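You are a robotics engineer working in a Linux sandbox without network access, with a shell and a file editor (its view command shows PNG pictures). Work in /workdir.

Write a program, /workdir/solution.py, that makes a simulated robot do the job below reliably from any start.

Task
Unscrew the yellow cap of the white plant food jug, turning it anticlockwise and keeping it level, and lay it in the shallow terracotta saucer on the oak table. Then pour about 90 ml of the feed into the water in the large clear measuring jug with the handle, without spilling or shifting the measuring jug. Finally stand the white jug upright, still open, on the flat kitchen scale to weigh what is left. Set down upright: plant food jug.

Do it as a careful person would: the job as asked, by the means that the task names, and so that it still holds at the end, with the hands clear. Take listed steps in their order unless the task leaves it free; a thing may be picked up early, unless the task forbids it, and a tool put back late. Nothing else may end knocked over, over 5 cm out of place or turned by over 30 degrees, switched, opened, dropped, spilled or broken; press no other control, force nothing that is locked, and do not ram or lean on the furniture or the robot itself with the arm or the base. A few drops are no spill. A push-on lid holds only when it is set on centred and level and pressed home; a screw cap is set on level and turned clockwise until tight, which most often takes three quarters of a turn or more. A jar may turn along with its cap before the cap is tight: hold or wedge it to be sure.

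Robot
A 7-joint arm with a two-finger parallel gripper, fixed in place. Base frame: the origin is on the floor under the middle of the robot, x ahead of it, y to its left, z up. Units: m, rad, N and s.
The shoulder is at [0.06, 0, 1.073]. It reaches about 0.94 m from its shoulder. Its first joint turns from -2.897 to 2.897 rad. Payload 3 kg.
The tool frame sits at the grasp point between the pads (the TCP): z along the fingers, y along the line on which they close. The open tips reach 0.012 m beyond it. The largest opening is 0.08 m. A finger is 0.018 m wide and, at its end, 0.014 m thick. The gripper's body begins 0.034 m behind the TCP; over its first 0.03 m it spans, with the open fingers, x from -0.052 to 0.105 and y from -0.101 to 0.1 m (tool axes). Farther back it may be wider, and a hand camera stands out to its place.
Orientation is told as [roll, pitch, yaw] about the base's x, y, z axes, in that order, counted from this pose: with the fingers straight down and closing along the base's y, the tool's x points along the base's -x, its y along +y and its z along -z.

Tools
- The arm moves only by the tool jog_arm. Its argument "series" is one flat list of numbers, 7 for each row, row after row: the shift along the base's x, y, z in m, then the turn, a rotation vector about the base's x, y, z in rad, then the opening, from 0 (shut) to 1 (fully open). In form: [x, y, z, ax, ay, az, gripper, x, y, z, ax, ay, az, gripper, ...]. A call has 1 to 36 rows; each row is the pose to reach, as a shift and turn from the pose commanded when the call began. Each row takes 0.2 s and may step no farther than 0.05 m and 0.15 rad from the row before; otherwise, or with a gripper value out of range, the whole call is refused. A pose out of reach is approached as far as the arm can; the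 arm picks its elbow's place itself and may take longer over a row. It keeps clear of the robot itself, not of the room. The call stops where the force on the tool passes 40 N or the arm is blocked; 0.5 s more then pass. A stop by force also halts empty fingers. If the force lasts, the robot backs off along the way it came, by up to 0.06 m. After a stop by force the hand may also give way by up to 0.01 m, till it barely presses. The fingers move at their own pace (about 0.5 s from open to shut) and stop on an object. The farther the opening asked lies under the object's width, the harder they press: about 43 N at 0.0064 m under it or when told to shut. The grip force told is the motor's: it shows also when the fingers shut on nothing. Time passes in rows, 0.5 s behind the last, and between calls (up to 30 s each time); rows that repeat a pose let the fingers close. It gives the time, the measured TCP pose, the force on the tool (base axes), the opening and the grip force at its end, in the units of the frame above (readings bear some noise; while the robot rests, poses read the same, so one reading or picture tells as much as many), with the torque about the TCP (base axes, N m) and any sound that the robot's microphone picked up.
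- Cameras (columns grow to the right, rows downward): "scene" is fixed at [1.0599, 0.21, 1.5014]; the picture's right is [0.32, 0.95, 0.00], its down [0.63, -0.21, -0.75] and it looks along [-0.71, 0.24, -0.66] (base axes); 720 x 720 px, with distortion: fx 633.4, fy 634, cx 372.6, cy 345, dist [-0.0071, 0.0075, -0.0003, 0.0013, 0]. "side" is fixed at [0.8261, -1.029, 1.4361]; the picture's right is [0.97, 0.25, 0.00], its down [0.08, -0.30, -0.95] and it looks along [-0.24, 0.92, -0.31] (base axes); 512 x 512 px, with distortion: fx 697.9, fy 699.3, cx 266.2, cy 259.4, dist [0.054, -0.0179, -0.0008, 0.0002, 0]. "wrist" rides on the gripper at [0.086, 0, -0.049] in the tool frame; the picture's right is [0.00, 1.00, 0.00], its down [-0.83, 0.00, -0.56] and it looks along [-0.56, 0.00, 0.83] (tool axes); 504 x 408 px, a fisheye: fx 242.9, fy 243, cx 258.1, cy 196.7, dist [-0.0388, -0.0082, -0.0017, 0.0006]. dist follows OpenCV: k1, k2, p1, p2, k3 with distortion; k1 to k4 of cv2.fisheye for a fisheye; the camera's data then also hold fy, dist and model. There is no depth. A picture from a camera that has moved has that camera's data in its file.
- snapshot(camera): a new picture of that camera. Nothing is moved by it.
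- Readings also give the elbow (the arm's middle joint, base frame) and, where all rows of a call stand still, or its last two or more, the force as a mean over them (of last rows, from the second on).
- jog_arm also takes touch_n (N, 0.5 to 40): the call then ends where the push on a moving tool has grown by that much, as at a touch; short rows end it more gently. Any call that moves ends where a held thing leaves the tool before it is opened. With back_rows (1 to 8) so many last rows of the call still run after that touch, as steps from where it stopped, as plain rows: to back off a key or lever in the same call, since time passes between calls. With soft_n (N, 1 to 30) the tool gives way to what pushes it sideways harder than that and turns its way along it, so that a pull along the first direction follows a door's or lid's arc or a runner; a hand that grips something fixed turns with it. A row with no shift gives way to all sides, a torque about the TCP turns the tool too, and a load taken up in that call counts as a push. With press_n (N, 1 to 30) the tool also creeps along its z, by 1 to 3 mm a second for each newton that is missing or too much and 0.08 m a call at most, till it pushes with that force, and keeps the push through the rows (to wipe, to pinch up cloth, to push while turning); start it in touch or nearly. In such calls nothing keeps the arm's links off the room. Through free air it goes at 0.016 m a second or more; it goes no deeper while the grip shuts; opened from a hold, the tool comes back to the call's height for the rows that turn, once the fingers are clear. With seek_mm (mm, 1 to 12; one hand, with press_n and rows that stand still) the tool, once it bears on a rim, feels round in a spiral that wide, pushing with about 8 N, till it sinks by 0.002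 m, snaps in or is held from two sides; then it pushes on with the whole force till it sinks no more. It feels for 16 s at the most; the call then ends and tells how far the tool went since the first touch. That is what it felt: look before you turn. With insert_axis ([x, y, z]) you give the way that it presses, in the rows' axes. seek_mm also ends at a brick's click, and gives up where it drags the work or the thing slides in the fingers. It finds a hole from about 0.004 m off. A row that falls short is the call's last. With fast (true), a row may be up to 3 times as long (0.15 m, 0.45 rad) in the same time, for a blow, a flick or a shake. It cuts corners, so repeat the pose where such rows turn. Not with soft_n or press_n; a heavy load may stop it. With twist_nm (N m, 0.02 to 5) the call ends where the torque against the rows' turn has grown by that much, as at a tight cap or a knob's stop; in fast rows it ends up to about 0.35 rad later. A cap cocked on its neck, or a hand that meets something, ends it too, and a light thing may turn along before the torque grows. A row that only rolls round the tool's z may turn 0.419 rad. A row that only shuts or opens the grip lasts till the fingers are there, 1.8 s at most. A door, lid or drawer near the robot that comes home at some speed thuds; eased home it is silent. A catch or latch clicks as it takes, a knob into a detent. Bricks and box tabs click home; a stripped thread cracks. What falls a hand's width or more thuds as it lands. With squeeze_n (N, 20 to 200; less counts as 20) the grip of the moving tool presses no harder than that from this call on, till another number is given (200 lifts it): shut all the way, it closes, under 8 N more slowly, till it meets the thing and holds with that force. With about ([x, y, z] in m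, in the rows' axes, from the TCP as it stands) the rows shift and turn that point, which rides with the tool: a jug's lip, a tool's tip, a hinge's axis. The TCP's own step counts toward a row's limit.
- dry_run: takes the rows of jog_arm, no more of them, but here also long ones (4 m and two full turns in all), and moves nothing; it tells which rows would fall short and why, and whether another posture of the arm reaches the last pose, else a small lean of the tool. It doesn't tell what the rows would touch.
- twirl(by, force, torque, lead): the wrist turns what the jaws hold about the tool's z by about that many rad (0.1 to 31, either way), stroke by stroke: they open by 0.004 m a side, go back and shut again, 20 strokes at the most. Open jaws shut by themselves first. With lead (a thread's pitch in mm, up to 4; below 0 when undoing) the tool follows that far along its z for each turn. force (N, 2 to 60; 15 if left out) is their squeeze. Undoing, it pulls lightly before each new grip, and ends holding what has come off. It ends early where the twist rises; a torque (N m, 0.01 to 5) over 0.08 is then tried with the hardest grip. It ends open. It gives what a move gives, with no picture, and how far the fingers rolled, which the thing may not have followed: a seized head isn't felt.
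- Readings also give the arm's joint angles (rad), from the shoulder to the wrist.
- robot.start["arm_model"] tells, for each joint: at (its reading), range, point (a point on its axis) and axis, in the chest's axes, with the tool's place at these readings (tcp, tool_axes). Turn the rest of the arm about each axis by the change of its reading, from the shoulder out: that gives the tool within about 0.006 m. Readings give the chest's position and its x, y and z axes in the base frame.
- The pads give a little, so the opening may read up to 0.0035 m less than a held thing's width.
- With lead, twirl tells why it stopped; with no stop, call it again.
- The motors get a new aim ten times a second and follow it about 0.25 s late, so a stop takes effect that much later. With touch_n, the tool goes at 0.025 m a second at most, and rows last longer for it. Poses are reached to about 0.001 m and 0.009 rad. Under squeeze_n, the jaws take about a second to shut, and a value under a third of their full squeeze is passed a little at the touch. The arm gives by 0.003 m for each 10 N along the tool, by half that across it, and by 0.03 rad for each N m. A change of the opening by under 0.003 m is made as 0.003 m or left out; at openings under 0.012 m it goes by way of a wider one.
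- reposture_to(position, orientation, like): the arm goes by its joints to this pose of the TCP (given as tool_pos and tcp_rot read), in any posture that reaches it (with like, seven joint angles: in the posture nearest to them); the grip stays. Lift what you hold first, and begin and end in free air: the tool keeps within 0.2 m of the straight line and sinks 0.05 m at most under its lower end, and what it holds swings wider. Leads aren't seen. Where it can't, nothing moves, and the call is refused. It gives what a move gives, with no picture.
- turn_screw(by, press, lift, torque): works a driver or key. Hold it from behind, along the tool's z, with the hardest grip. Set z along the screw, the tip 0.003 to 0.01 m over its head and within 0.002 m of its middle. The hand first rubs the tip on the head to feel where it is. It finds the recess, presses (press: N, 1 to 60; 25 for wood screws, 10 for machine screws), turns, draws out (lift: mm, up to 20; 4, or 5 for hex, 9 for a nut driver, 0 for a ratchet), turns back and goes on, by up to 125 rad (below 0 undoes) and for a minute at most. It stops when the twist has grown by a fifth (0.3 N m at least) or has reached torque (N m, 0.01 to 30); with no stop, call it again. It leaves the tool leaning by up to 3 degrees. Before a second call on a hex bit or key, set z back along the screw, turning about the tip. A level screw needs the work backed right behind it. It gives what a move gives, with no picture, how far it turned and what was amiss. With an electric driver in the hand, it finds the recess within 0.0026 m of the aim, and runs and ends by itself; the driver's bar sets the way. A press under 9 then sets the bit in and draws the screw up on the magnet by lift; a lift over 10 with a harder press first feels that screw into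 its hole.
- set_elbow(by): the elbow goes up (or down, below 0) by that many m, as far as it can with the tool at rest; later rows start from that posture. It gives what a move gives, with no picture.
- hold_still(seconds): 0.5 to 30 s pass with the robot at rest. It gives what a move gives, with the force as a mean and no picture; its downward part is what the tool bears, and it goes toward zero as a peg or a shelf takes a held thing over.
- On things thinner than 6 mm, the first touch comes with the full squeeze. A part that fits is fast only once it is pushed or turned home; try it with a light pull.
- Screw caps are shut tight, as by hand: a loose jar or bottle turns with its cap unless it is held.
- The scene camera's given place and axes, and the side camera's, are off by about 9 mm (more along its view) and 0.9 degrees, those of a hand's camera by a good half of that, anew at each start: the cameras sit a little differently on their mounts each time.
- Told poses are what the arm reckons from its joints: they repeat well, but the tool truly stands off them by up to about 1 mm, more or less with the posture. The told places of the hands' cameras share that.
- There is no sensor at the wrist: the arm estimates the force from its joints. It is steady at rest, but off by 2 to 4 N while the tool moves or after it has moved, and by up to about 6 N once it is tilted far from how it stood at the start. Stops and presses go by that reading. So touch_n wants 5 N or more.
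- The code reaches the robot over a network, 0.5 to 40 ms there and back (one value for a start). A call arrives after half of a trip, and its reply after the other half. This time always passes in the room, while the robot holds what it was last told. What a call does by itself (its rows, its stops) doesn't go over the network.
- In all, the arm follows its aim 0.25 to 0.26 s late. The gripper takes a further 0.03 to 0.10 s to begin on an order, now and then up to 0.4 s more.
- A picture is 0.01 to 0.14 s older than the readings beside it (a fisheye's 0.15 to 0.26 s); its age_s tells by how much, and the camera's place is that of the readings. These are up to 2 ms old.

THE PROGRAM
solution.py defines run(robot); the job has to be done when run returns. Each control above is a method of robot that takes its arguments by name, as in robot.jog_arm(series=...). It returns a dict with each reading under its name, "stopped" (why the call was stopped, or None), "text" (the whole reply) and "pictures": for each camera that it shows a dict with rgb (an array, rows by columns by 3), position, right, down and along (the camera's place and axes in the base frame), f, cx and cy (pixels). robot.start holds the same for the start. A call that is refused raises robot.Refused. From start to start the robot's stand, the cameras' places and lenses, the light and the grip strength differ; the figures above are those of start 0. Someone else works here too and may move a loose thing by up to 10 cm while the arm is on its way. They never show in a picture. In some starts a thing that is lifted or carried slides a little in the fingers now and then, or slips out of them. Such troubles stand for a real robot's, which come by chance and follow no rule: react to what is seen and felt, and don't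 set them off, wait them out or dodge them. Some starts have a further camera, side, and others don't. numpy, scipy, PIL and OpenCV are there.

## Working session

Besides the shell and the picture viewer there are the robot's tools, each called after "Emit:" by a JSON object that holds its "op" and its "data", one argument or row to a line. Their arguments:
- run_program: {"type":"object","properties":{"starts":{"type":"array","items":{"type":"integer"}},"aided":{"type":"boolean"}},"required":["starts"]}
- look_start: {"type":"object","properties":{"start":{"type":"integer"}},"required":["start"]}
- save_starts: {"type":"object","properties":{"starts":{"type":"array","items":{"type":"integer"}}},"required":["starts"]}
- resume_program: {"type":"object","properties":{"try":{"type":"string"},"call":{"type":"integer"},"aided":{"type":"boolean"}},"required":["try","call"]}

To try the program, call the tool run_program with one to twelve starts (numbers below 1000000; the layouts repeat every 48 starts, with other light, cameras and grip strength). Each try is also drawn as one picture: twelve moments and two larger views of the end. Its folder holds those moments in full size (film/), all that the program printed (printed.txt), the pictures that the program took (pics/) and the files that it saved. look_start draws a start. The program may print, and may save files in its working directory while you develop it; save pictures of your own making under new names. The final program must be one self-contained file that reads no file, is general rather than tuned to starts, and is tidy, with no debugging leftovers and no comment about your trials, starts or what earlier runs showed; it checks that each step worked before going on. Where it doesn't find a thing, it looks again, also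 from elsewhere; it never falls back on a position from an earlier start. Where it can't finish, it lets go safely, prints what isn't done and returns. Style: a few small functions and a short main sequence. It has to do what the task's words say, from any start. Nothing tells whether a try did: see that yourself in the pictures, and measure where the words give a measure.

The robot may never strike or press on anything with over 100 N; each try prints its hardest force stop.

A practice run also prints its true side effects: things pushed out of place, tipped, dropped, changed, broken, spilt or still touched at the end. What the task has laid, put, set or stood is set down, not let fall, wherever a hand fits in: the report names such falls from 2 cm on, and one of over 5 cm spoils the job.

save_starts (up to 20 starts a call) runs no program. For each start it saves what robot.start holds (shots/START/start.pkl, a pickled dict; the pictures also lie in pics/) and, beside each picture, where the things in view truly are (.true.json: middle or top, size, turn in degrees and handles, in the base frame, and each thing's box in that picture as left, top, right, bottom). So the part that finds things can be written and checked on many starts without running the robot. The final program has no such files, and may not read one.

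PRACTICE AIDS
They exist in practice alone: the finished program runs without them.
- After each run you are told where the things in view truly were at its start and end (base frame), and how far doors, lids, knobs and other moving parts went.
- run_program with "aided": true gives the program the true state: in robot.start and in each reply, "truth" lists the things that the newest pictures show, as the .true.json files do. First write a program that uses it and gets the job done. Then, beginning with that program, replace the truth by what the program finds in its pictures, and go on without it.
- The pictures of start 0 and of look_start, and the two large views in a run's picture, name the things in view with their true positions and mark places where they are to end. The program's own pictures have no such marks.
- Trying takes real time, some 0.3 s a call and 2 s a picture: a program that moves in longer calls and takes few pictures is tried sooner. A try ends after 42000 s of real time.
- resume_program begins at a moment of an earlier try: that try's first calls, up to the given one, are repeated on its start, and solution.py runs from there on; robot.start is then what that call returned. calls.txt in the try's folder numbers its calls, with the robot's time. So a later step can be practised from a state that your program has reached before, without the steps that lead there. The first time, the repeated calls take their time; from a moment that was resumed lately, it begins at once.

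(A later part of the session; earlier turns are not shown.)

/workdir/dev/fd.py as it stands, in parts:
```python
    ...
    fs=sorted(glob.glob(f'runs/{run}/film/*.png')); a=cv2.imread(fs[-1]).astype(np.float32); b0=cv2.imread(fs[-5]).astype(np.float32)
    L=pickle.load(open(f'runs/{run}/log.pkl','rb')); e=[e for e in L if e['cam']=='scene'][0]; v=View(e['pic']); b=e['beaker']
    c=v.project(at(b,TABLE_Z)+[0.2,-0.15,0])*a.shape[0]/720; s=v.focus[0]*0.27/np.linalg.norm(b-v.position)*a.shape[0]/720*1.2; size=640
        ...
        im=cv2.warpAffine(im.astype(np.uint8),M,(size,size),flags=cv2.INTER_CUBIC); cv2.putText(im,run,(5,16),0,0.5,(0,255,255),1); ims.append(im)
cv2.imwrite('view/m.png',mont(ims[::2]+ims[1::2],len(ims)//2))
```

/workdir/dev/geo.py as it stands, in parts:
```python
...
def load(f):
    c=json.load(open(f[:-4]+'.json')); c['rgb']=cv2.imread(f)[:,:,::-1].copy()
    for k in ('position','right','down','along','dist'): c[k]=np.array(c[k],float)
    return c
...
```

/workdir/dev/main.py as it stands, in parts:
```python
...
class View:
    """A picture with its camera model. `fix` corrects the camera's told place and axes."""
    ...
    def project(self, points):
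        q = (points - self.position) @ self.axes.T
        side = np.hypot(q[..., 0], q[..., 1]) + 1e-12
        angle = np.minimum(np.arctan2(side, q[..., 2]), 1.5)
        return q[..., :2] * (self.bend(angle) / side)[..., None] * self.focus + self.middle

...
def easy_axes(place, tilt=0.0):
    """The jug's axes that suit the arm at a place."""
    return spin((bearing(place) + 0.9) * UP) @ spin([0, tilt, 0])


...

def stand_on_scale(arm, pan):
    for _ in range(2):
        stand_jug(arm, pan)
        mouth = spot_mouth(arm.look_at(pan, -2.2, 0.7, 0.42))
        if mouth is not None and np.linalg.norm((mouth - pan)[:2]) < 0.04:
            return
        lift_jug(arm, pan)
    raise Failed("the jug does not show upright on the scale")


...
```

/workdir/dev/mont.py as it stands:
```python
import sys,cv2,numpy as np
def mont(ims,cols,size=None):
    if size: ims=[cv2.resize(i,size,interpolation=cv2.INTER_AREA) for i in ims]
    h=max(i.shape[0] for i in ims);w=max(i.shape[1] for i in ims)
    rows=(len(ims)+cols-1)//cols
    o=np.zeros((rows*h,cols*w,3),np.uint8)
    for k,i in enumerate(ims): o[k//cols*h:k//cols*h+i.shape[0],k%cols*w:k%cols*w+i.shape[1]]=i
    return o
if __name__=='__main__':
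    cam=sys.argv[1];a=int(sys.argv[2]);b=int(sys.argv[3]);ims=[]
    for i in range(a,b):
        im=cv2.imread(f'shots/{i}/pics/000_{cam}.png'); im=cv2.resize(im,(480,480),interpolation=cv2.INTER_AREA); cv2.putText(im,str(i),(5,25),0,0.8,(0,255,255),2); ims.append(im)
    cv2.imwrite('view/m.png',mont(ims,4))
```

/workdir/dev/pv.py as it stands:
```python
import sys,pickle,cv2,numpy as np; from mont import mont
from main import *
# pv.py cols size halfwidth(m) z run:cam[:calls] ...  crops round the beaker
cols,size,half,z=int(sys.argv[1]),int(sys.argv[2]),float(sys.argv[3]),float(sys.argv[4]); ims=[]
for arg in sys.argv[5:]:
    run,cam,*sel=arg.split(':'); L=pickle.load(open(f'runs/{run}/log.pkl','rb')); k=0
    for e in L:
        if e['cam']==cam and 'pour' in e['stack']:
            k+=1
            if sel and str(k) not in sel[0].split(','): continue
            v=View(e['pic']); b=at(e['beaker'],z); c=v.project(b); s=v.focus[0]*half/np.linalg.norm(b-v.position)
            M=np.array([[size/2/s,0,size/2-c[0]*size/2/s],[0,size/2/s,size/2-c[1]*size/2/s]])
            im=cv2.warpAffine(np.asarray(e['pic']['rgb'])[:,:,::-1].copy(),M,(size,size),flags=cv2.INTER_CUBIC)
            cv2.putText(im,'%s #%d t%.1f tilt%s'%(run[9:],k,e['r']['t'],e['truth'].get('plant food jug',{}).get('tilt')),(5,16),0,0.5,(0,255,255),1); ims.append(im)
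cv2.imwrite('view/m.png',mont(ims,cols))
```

Emit:
{"op": "run_program", "data": {
  "starts": [19,20,21,22,23,24,25,26,27,28,30,31],
  "aided": true
}}

```text
start 19: the program ran to its end; ended at 309 s after 199 calls; force stops 0; side effects: spilled 8 ml or g; plant food is still touched; something was spilt; picture: runs/039_start19/film.png
truly, at the start (base frame, m): plant food jug middle [0.424, 0.495, 0.845], turned -45.0 degrees; measuring jug middle [0.199, 0.708, 0.792], turned 85.0 degrees; kitchen scale pan top [0.628, 0.345, 0.738], turned -45.0 degrees; lid middle [0.424, 0.496, 0.931], turned -45.0 degrees
truly, at the end (base frame, m): plant food jug middle [0.226, 0.66, 0.976], turned -50.0 degrees; measuring jug middle [0.199, 0.708, 0.792], turned 85.0 degrees; kitchen scale pan top [0.625, 0.351, 0.738], turned -42.0 degrees; right work glove middle [0.441, 0.511, 0.744], turned -38.0 degrees; leaf cutting middle [0.374, 0.798, 0.723], turned -28.0 degrees; left work glove middle [0.407, 0.484, 0.728], turned -45.0 degrees; leaf brush middle [0.251, 0.873, 0.725], turned -42.0 degrees; bare-root green succulent middle [0.315, 0.882, 0.727], turned -40.0 degrees; leaf cutting middle [0.425, 0.798, 0.723], turned 52.0 degrees; leaf cutting middle [0.425, 0.849, 0.723], turned 152.0 degrees; teaspoon middle [0.474, 0.771, 0.727], turned 40.0 degrees; wooden dibber middle [0.506, 0.602, 0.726], turned -45.0 degrees; leaf cutting middle [0.473, 0.828, 0.723], turned -98.0 degrees; lid middle [0.557, 0.697, 0.739], turned -90.0 degrees; plant saucer middle [0.559, 0.7, 0.734], turned -45.0 degrees; leaf cutting middle [0.459, 0.883, 0.723], turned 12.0 degrees
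truly, parts that move: kitchen scale tare button slides from 0 (shut) to 2 (open) mm: -0 at the start, -0 to -0 on the way, -0 at the end; small spray bottle trigger turns from 0 (shut) to 20 (open) degrees: -0 at the start, -0 to -0 on the way, -0 at the end
36/7 48/3 h0.5 h0.5 36/3 4/6 h10 -11/4 END

start 20: the program ran to its end; ended at 323 s after 200 calls; force stops 0; side effects: spilled 8 ml or g; something was spilt; picture: runs/039_start20/film.png
truly, at the start (base frame, m): plant food jug middle [0.354, 0.566, 0.845], turned -45.0 degrees; measuring jug middle [0.129, 0.778, 0.792], turned 85.0 degrees; kitchen scale pan top [0.557, 0.416, 0.738], turned -45.0 degrees; lid middle [0.354, 0.566, 0.931], turned -45.0 degrees
truly, at the end (base frame, m): plant food jug middle [0.556, 0.415, 0.831], turned -89.0 degrees; measuring jug middle [0.129, 0.778, 0.792], turned 85.0 degrees; kitchen scale pan top [0.557, 0.416, 0.738], turned -45.0 degrees; kitchen scale tare button middle [0.523, 0.303, 0.739], slid to -0.0 (shut 0.0, open 0.002); kitchen scale middle [0.544, 0.403, 0.729], turned -45.0 degrees
truly, parts that move: kitchen scale tare button slides from 0 (shut) to 2 (open) mm: -0 at the start, -0 to -0 on the way, -0 at the end
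36/7 48/3 h0.5 h0.5 36/3 4/6 h4.5 -11/4
Done.

start 21: the program ran to its end; ended at 329 s after 200 calls; force stops 0; side effects: spilled 10 ml or g; something was spilt; picture: runs/039_start21/film.png
truly, at the start (base frame, m): plant food jug middle [0.424, 0.566, 0.845], turned -45.0 degrees; measuring jug middle [0.199, 0.778, 0.792], turned 85.0 degrees; kitchen scale pan top [0.628, 0.416, 0.738], turned -45.0 degrees
truly, at the end (base frame, m): plant food jug middle [0.629, 0.42, 0.831], turned -92.0 degrees; measuring jug middle [0.199, 0.778, 0.792], turned 85.0 degrees; kitchen scale pan top [0.628, 0.416, 0.738], turned -45.0 degrees; kitchen scale tare button middle [0.593, 0.304, 0.739], slid to -0.0 (shut 0.0, open 0.002); kitchen scale middle [0.615, 0.403, 0.729], turned -45.0 degrees; right work glove middle [0.441, 0.582, 0.744], turned -38.0 degrees
truly, parts that move: kitchen scale tare button slides from 0 (shut) to 2 (open) mm: -0 at the start, -0 to -0 on the way, -0 at the end
36/7 48/3 h0.5 h0.5 36/3 4/6 h12 -11/4
Done.

start 22: the program ran to its end; ended at 343 s after 207 calls; force stops 0; side effects: spilled 10 ml or g; something was spilt; picture: runs/039_start22/film.png
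truly, at the start (base frame, m): plant food jug middle [0.354, 0.495, 0.845], turned -45.0 degrees; measuring jug middle [0.129, 0.708, 0.792], turned 85.0 degrees; kitchen scale pan top [0.557, 0.345, 0.738], turned -45.0 degrees; lid middle [0.354, 0.496, 0.931], turned -45.0 degrees
truly, at the end (base frame, m): plant food jug middle [0.559, 0.346, 0.831], turned -94.0 degrees; measuring jug middle [0.129, 0.708, 0.792], turned 85.0 degrees; kitchen scale pan top [0.557, 0.345, 0.738], turned -45.0 degrees; kitchen scale tare button middle [0.523, 0.233, 0.739], slid to -0.0 (shut 0.0, open 0.002); kitchen scale middle [0.544, 0.332, 0.729], turned -45.0 degrees; right work glove middle [0.37, 0.511, 0.744], turned -38.0 degrees
truly, parts that move: kitchen scale tare button slides from 0 (shut) to 2 (open) mm: -0 at the start, -0 to -0 on the way, -0 at the end; small spray bottle trigger turns from 0 (shut) to 20 (open) degrees: -0 at the start, -0 to -0 on the way, -0 at the end; propagator vent slides from 0 (shut) to 33 (open) mm: 0 at the start, 0 to 0 on the way, 0 at the end
36/7 48/3 h0.5 h0.5 36/3 4/6 h25 -11/4
Done.

start 23: the program ran to its end; ended at 334 s after 200 calls; force stops 0; side effects: spilled 9 ml or g; something was spilt; picture: runs/039_start23/film.png
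truly, at the start (base frame, m): plant food jug middle [0.389, 0.531, 0.845], turned -45.0 degrees; measuring jug middle [0.164, 0.743, 0.792], turned 85.0 degrees; kitchen scale pan top [0.593, 0.38, 0.738], turned -45.0 degrees; lid middle [0.389, 0.531, 0.931], turned -45.0 degrees; kitchen scale tare button middle [0.558, 0.268, 0.739], slid to -0.0 (shut 0.0, open 0.002)
truly, at the end (base frame, m): plant food jug middle [0.593, 0.384, 0.831], turned -93.0 degrees; measuring jug middle [0.164, 0.743, 0.792], turned 85.0 degrees; kitchen scale pan top [0.593, 0.38, 0.738], turned -45.0 degrees; kitchen scale tare button middle [0.558, 0.268, 0.739], slid to -0.0 (shut 0.0, open 0.002); kitchen scale middle [0.58, 0.368, 0.729], turned -45.0 degrees; right work glove middle [0.405, 0.547, 0.744], turned -38.0 degrees
truly, parts that move: kitchen scale tare button slides from 0 (shut) to 2 (open) mm: -0 at the start, -0 to -0 on the way, -0 at the end; small spray bottle trigger turns from 0 (shut) to 20 (open) degrees: -0 at the start, -0 to -0 on the way, -0 at the end
36/7 48/3 h0.5 h0.5 36/3 -11/8 h12
Done.

start 24: the program ran to its end; ended at 338 s after 209 calls; force stops 0; side effects: spilled 7 ml or g; something was spilt; picture: runs/039_start24/film.png
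truly, at the start (base frame, m): plant food jug middle [0.46, 0.531, 0.845], turned -45.0 degrees; measuring jug middle [0.235, 0.743, 0.792], turned 85.0 degrees; kitchen scale pan top [0.663, 0.38, 0.738], turned -45.0 degrees
truly, at the end (base frame, m): plant food jug middle [0.664, 0.381, 0.831], turned -96.0 degrees; measuring jug middle [0.235, 0.743, 0.792], turned 85.0 degrees; kitchen scale pan top [0.663, 0.38, 0.738], turned -45.0 degrees; kitchen scale tare button middle [0.629, 0.268, 0.739], slid to -0.0 (shut 0.0, open 0.002); kitchen scale middle [0.651, 0.368, 0.729], turned -45.0 degrees; right work glove middle [0.478, 0.545, 0.744], turned -37.0 degrees
truly, parts that move: kitchen scale tare button slides from 0 (shut) to 2 (open) mm: -0 at the start, -0 to -0 on the way, -0 at the end
36/7 48/3 h0.5 h0.5 36/3 h4.5 4/6 h7 -11/4 h4.5
Done.

start 25: the program ran to its end; ended at 341 s after 208 calls; force stops 0; side effects: spilled 8 ml or g; something was spilt; picture: runs/039_start25/film.png
truly, at the start (base frame, m): plant food jug middle [0.424, 0.495, 0.845], turned -45.0 degrees; measuring jug middle [0.199, 0.708, 0.792], turned 85.0 degrees; kitchen scale pan top [0.628, 0.345, 0.738], turned -45.0 degrees; lid middle [0.424, 0.496, 0.931], turned -45.0 degrees
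truly, at the end (base frame, m): plant food jug middle [0.63, 0.346, 0.831], turned -97.0 degrees; measuring jug middle [0.199, 0.708, 0.792], turned 85.0 degrees; kitchen scale pan top [0.628, 0.345, 0.738], turned -45.0 degrees; kitchen scale tare button middle [0.593, 0.233, 0.739], slid to -0.0 (shut 0.0, open 0.002); kitchen scale middle [0.615, 0.332, 0.729], turned -45.0 degrees; right work glove middle [0.441, 0.511, 0.744], turned -38.0 degrees
truly, parts that move: kitchen scale tare button slides from 0 (shut) to 2 (open) mm: -0 at the start, -0 to -0 on the way, -0 at the end; small spray bottle trigger turns from 0 (shut) to 20 (open) degrees: -0 at the start, -0 to -0 on the way, -0 at the end
49/7 h0.5 h0.5 h0.5 36/3 4/6 h12 -11/4
Done.

start 26: the program ran to its end; ended at 313 s after 190 calls; force stops 0; side effects: spilled 9 ml or g; something was spilt; picture: runs/039_start26/film.png
truly, at the start (base frame, m): plant food jug middle [0.353, 0.566, 0.845], turned -45.0 degrees; measuring jug middle [0.128, 0.778, 0.792], turned 85.0 degrees; kitchen scale pan top [0.557, 0.416, 0.738], turned -45.0 degrees; kitchen scale tare button middle [0.522, 0.304, 0.739], slid to -0.0 (shut 0.0, open 0.002); lid middle [0.353, 0.566, 0.931], turned -45.0 degrees; kitchen scale middle [0.544, 0.403, 0.729], turned -45.0 degrees
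truly, at the end (base frame, m): plant food jug middle [0.558, 0.419, 0.831], turned -88.0 degrees; measuring jug middle [0.128, 0.778, 0.792], turned 85.0 degrees; kitchen scale pan top [0.557, 0.416, 0.738], turned -45.0 degrees; kitchen scale tare button middle [0.522, 0.304, 0.739], slid to -0.0 (shut 0.0, open 0.002); kitchen scale middle [0.544, 0.403, 0.729], turned -45.0 degrees; right work glove middle [0.37, 0.582, 0.744], turned -38.0 degrees
truly, parts that move: kitchen scale tare button slides from 0 (shut) to 2 (open) mm: -0 at the start, -0 to -0 on the way, -0 at the end
49/7 h0.5 h0.5 h0.5 36/3 -11/8
Done.

start 27: the program ran to its end; ended at 318 s after 192 calls; force stops 0; side effects: spilled 9 ml or g; plant food is still touched; something was spilt; picture: runs/039_start27/film.png
truly, at the start (base frame, m): plant food jug middle [0.424, 0.566, 0.845], turned -45.0 degrees; measuring jug middle [0.199, 0.778, 0.792], turned 85.0 degrees; kitchen scale pan top [0.628, 0.416, 0.738], turned -45.0 degrees; lid middle [0.424, 0.566, 0.931], turned -45.0 degrees
truly, at the end (base frame, m): plant food jug middle [0.629, 0.415, 0.831], turned -92.0 degrees; measuring jug middle [0.199, 0.778, 0.792], turned 85.0 degrees; kitchen scale pan top [0.628, 0.416, 0.738], turned -45.0 degrees; kitchen scale middle [0.615, 0.403, 0.729], turned -45.0 degrees; kitchen scale tare button middle [0.593, 0.304, 0.739], slid to -0.0 (shut 0.0, open 0.002); right work glove middle [0.441, 0.582, 0.744], turned -38.0 degrees; wooden dibber middle [0.506, 0.673, 0.726], turned -45.0 degrees; left work glove middle [0.407, 0.555, 0.728], turned -45.0 degrees; magnifying glass middle [0.94, 0.368, 0.729], turned 47.0 degrees; lid middle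 [0.552, 0.748, 0.739], turned -112.0 degrees; wire mesh tool pot middle [0.983, 0.559, 0.769], turned -45.0 degrees; plant saucer middle [0.558, 0.77, 0.734], turned -45.0 degrees; plastic plant pot middle [1.057, 0.478, 0.762], turned -45.0 degrees
truly, parts that move: kitchen scale tare button slides from 0 (shut) to 2 (open) mm: -0 at the start, -0 to -0 on the way, -0 at the end
36/7 48/3 h0.5 h0.5 36/3 4/6 h12 -11/4 SEND

start 28: the program ran to its end; ended at 333 s after 212 calls; force stops 0; side effects: spilled 7 ml or g; something was spilt; picture: runs/039_start28/film.png
truly, at the start (base frame, m): plant food jug middle [0.354, 0.495, 0.845], turned -45.0 degrees; measuring jug middle [0.129, 0.708, 0.792], turned 85.0 degrees; kitchen scale pan top [0.557, 0.345, 0.738], turned -45.0 degrees; lid middle [0.354, 0.496, 0.931], turned -45.0 degrees
truly, at the end (base frame, m): plant food jug middle [0.554, 0.343, 0.831], turned -94.0 degrees; measuring jug middle [0.129, 0.708, 0.792], turned 85.0 degrees; kitchen scale pan top [0.557, 0.345, 0.738], turned -45.0 degrees; kitchen scale tare button middle [0.523, 0.233, 0.739], slid to -0.0 (shut 0.0, open 0.002); kitchen scale middle [0.544, 0.332, 0.729], turned -45.0 degrees; right work glove middle [0.37, 0.511, 0.744], turned -38.0 degrees
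truly, parts that move: kitchen scale tare button slides from 0 (shut) to 2 (open) mm: -0 at the start, -0 to -0 on the way, -0 at the end; small spray bottle trigger turns from 0 (shut) to 20 (open) degrees: -0 at the start, -0 to -0 on the way, -0 at the end; propagator vent slides from 0 (shut) to 33 (open) mm: 0 at the start, 0 to 0 on the way, 0 at the end
36/7 48/3 h0.5 h0.5 36/3 4/6 h4.5 shake h2 shake h2 -11/4
Done.

start 30: the program ran to its end; ended at 339 s after 208 calls; force stops 0; side effects: spilled 7 ml or g; something was spilt; picture: runs/039_start30/film.png
truly, at the start (base frame, m): plant food jug middle [0.424, 0.495, 0.845], turned -45.0 degrees; measuring jug middle [0.199, 0.708, 0.792], turned 85.0 degrees; kitchen scale pan top [0.628, 0.345, 0.738], turned -45.0 degrees
truly, at the end (base frame, m): plant food jug middle [0.625, 0.342, 0.831], turned -98.0 degrees; measuring jug middle [0.199, 0.708, 0.792], turned 85.0 degrees; kitchen scale pan top [0.628, 0.345, 0.738], turned -45.0 degrees; kitchen scale tare button middle [0.593, 0.233, 0.739], slid to -0.0 (shut 0.0, open 0.002); kitchen scale middle [0.615, 0.332, 0.729], turned -45.0 degrees; right work glove middle [0.441, 0.511, 0.744], turned -38.0 degrees
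truly, parts that move: kitchen scale tare button slides from 0 (shut) to 2 (open) mm: -0 at the start, -0 to -0 on the way, -0 at the end; small spray bottle trigger turns from 0 (shut) to 20 (open) degrees: -0 at the start, -0 to -0 on the way, -0 at the end
49/7 h0.5 h0.5 h0.5 36/3 4/6 h7 -11/4 h7 WAIT
Done.

start 31: the program ran to its end; ended at 331 s after 195 calls; force stops 0; side effects: spilled 10 ml or g; something was spilt; picture: runs/039_start31/film.png
truly, at the start (base frame, m): plant food jug middle [0.353, 0.566, 0.845], turned -45.0 degrees; measuring jug middle [0.128, 0.778, 0.792], turned 85.0 degrees; kitchen scale pan top [0.557, 0.416, 0.738], turned -45.0 degrees; lid middle [0.353, 0.566, 0.931], turned -45.0 degrees
truly, at the end (base frame, m): plant food jug middle [0.556, 0.413, 0.831], turned -89.0 degrees; measuring jug middle [0.128, 0.778, 0.792], turned 85.0 degrees; kitchen scale pan top [0.557, 0.416, 0.738], turned -45.0 degrees; kitchen scale tare button middle [0.522, 0.304, 0.739], slid to -0.0 (shut 0.0, open 0.002); kitchen scale middle [0.544, 0.403, 0.729], turned -45.0 degrees
truly, parts that move: kitchen scale tare button slides from 0 (shut) to 2 (open) mm: -0 at the start, -0 to -0 on the way, -0 at the end
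53/7 36/3 4/6 h12 -11/4
Done.
```

```bash
cd /workdir; export PYTHONPATH=$PYTHONPATH:dev; ls runs | tail -13; cat > dev/disp.py <<'E'
import sys,pickle,cv2,numpy as np; from mont import mont
from main import *
ims=[]
for run in sys.argv[1:]:
    L=pickle.load(open(f'runs/{run}/log.pkl','rb')); W=[e for e in L if e['cam']=='wrist' and 'stand_on_scale' in e['stack']]
    if not W: continue
    im=np.asarray(W[-1]['pic']['rgb'])[:,:,::-1].copy()
    im=cv2.resize(im[130:290,165:335],None,fx=2.3,fy=2.3,interpolation=cv2.INTER_CUBIC); cv2.putText(im,run,(5,16),0,0.5,(0,255,255),1); ims.append(im)
cv2.imwrite('view/m.png',mont(ims,5))
E
python dev/disp.py 039_start{19,20,21,22,23,24,25,26,27,28,30,31}
```

```text
038_start18
039_start19
039_start20
039_start21
039_start22
039_start23
039_start24
039_start25
039_start26
039_start27
039_start28
039_start30
039_start31
```

View /workdir/view/m.png

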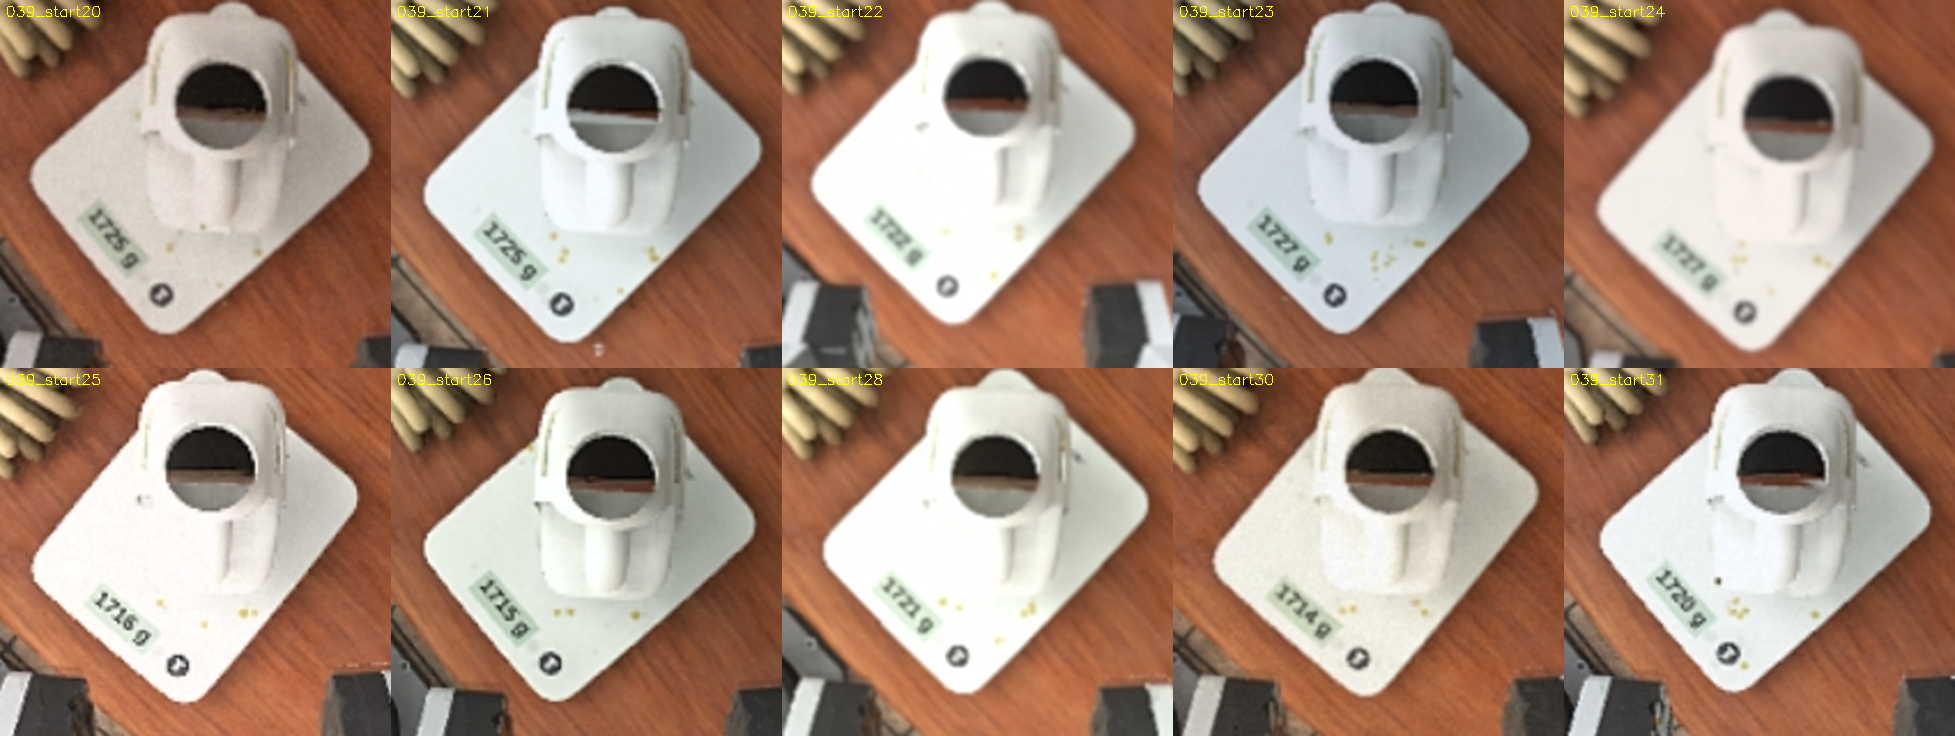

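```bash
cd /workdir; export PYTHONPATH=$PYTHONPATH:dev; python dev/pv.py 4 480 0.16 0.85 039_start19:scene:1,2,5,7,9 039_start19:side:1,2,5,7,9 039_start22:scene:1,7 039_start22:side:1,2,5,7
```

```text
(no output)
```

View /workdir/view/m.png

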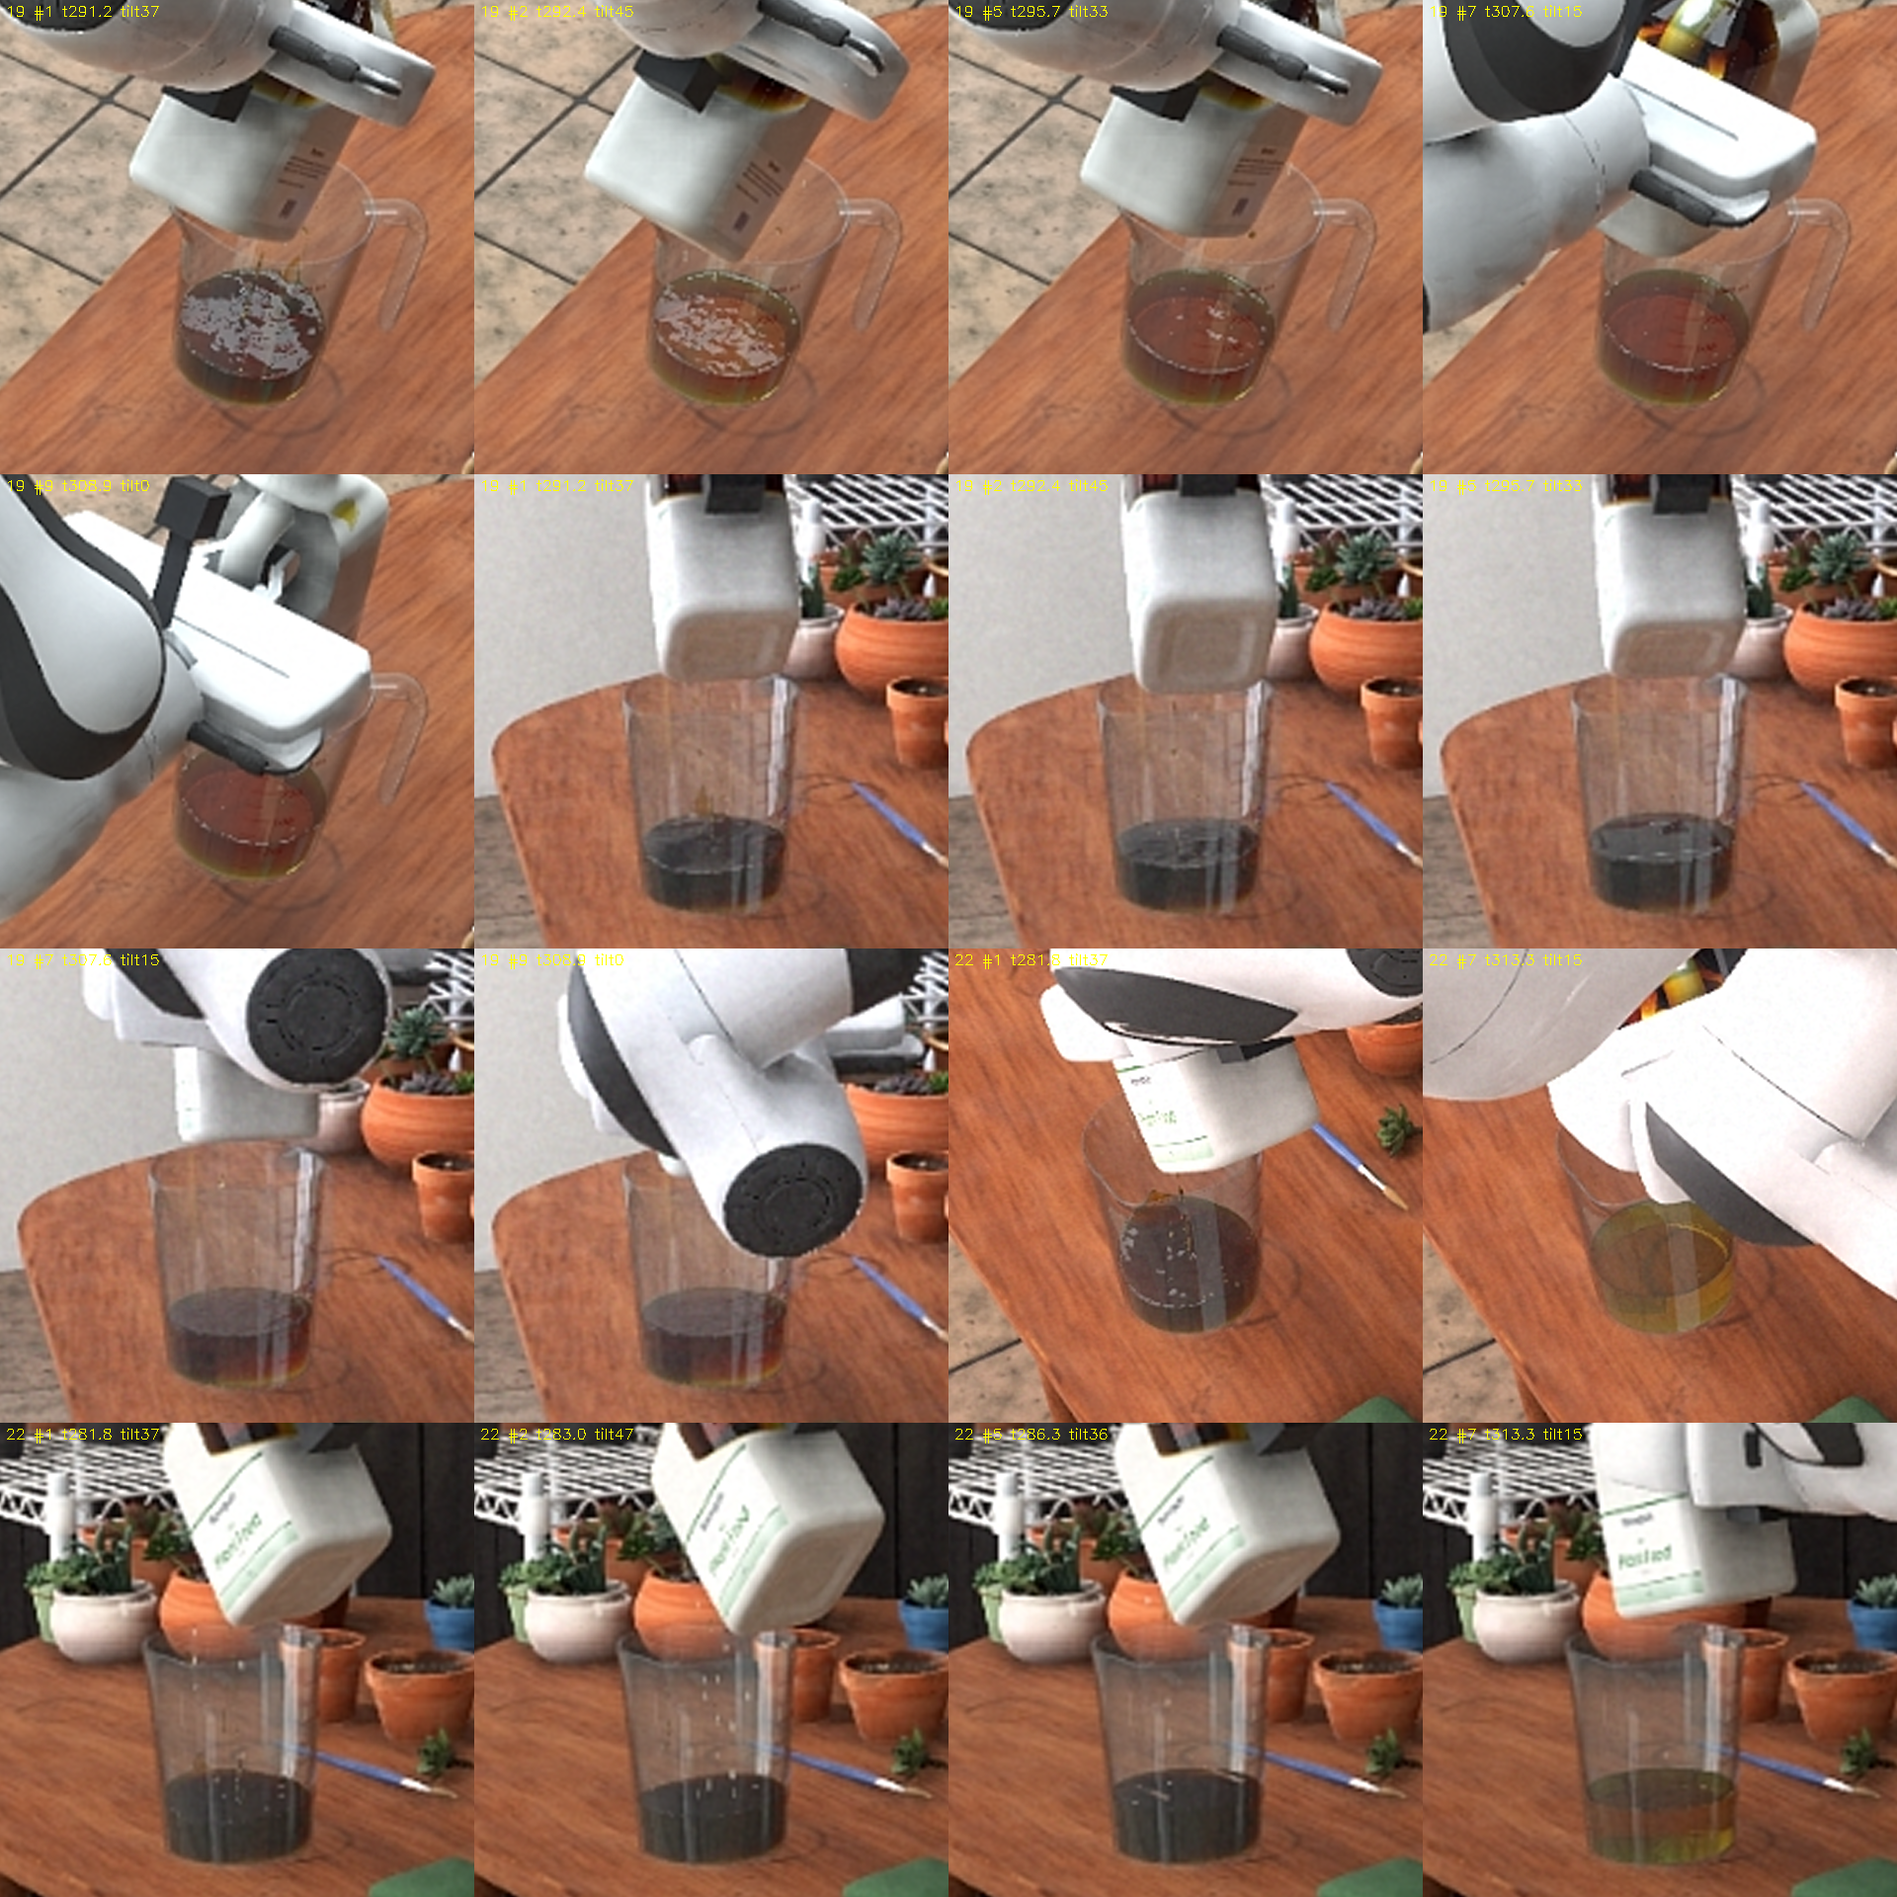

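```bash
cd /workdir; export PYTHONPATH=$PYTHONPATH:dev; python - <<'E'
import glob,cv2,pickle,numpy as np
from mont import mont
from main import *
ims=[]
for r in (20,21,22,23,24,25,26,28,30,31):
    fs=sorted(glob.glob(f'runs/039_start{r}/film/*.png')); a=cv2.imread(fs[-1])
    L=pickle.load(open(f'runs/039_start{r}/log.pkl','rb')); e=[e for e in L if e['cam']=='scene'][0]; v=View(e['pic']); j=np.array(L[-1]['truth']['plant food jug']['centre'])
    c=v.project(j+[-0.13,0.13,-0.08])*400/720+[120,0]; s=v.focus[0]*0.3/np.linalg.norm(j-v.position)*400/720*0.85; size=480
    M=np.array([[size/2/s,0,size/2-c[0]*size/2/s],[0,size/2/s,size/2-c[1]*size/2/s]])
    im=cv2.warpAffine(a,M,(size,size),flags=cv2.INTER_CUBIC); cv2.putText(im,str(r),(5,16),0,0.5,(0,255,255),1); ims.append(im)
L=pickle.load(open(f'runs/039_start19/log.pkl','rb')); im=np.asarray([e for e in L if e['cam']=='scene'][-1]['pic']['rgb'])[:,:,::-1]
v=View([e for e in L if e['cam']=='scene'][-1]['pic']); c=v.project(np.array([0.226,0.66,1.02])).astype(int)
ims.append(cv2.resize(im[c[1]-50:c[1]+50,c[0]-50:c[0]+50],(480,480),interpolation=cv2.INTER_CUBIC))
cv2.imwrite('view/m.png',mont(ims,4))
E
```

```text
(no output)
```

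View /workdir/view/m.png

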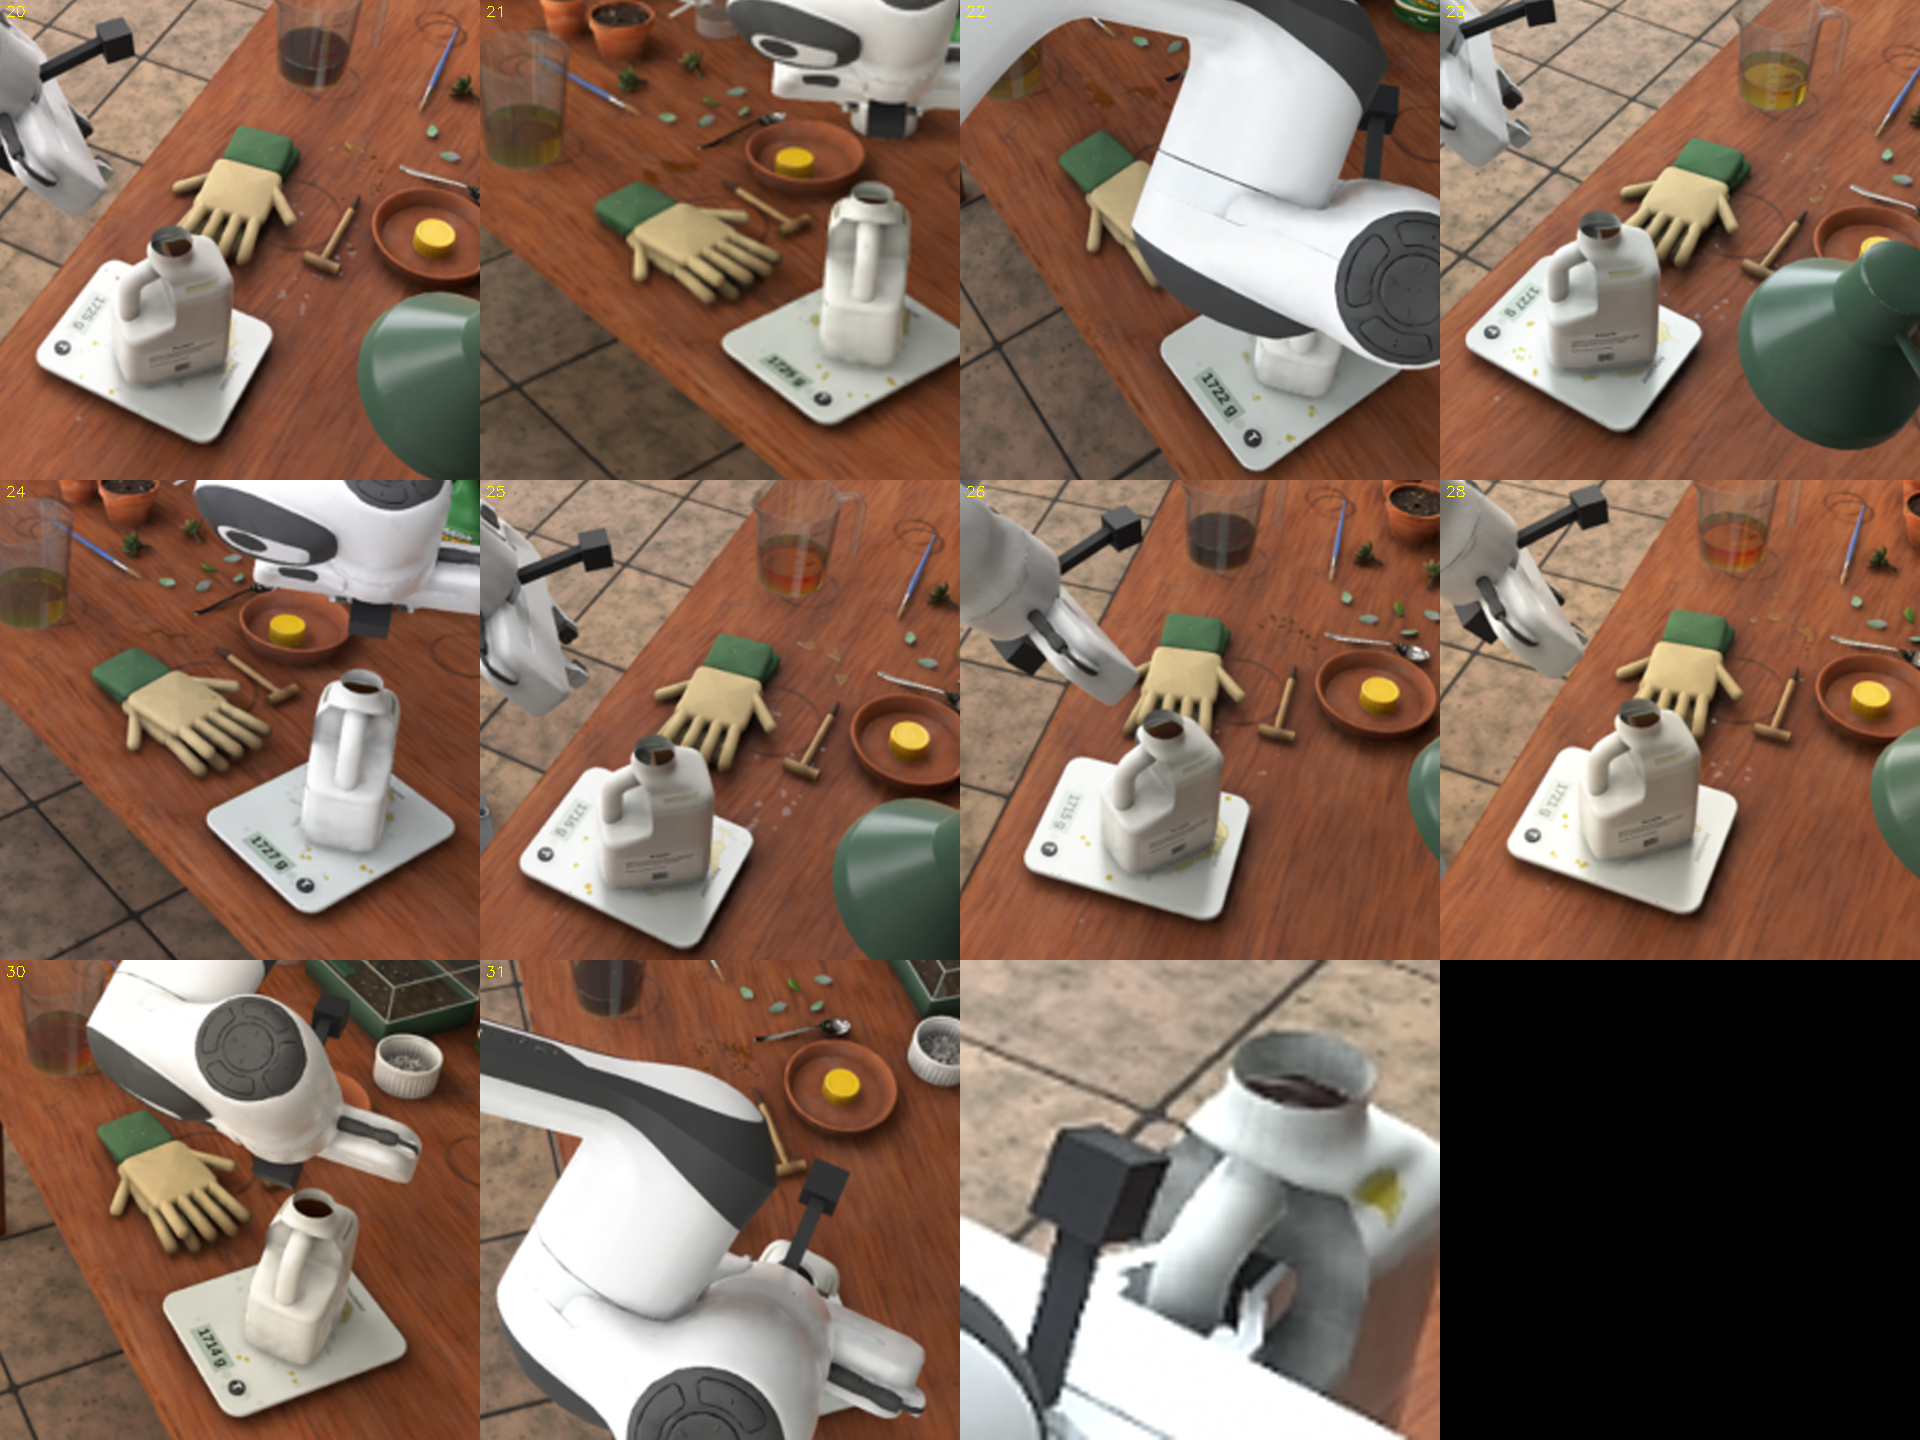

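```bash
cd /workdir; export PYTHONPATH=$PYTHONPATH:dev; python - <<'E'
import pickle,numpy as np
from main import *
for b,rs in (('038',(12,13,14,15,17,18)),('039',(19,20,21,22,23,24,25,26,27,28,30,31))):
  for r in rs:
    L=pickle.load(open(f'runs/{b}_start{r}/log.pkl','rb')); out=[]
    for cam in ('scene','side'):
        e=[e for e in L if e['cam']==cam and 'pour' in e['stack']]
        if e:
            v=View(e[0]['pic']); d=(v.position-e[0]['beaker'])@easy_axes(e[0]['beaker']); out.append((cam,round(np.degrees(np.arctan2(d[1],d[0]))),round(v.focus[0]/np.linalg.norm(d))))
    print(r,out)
E
python dev/pv.py 4 480 0.11 0.98 039_start22:side:1,2,3,4,5,6,7,8
```

```text
12 [('scene', 171, 609), ('side', 166, 461)]
13 [('scene', -162, 510), ('side', 153, 437)]
14 [('scene', 165, 603), ('side', -168, 452)]
15 [('scene', 168, 592), ('side', -158, 357)]
17 [('scene', 166, 605), ('side', -159, 419)]
18 [('scene', 174, 580), ('side', -159, 454)]
19 [('scene', -155, 531), ('side', 173, 473)]
20 [('scene', -163, 575), ('side', 153, 458)]
21 [('scene', 151, 486), ('side', 151, 435)]
22 [('scene', 156, 617), ('side', 148, 447)]
23 [('scene', -156, 593), ('side', 160, 467)]
24 [('scene', 157, 601), ('side', -147, 407)]
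25 [('scene', -157, 574), ('side', 158, 484)]
26 [('scene', -171, 568), ('side', 155, 464)]
27 [('scene', -163, 520), ('side', 171, 348)]
28 [('scene', -167, 571), ('side', 161, 463)]
30 [('scene', 164, 602), ('side', -158, 382)]
31 [('scene', 167, 559), ('side', -166, 432)]
```

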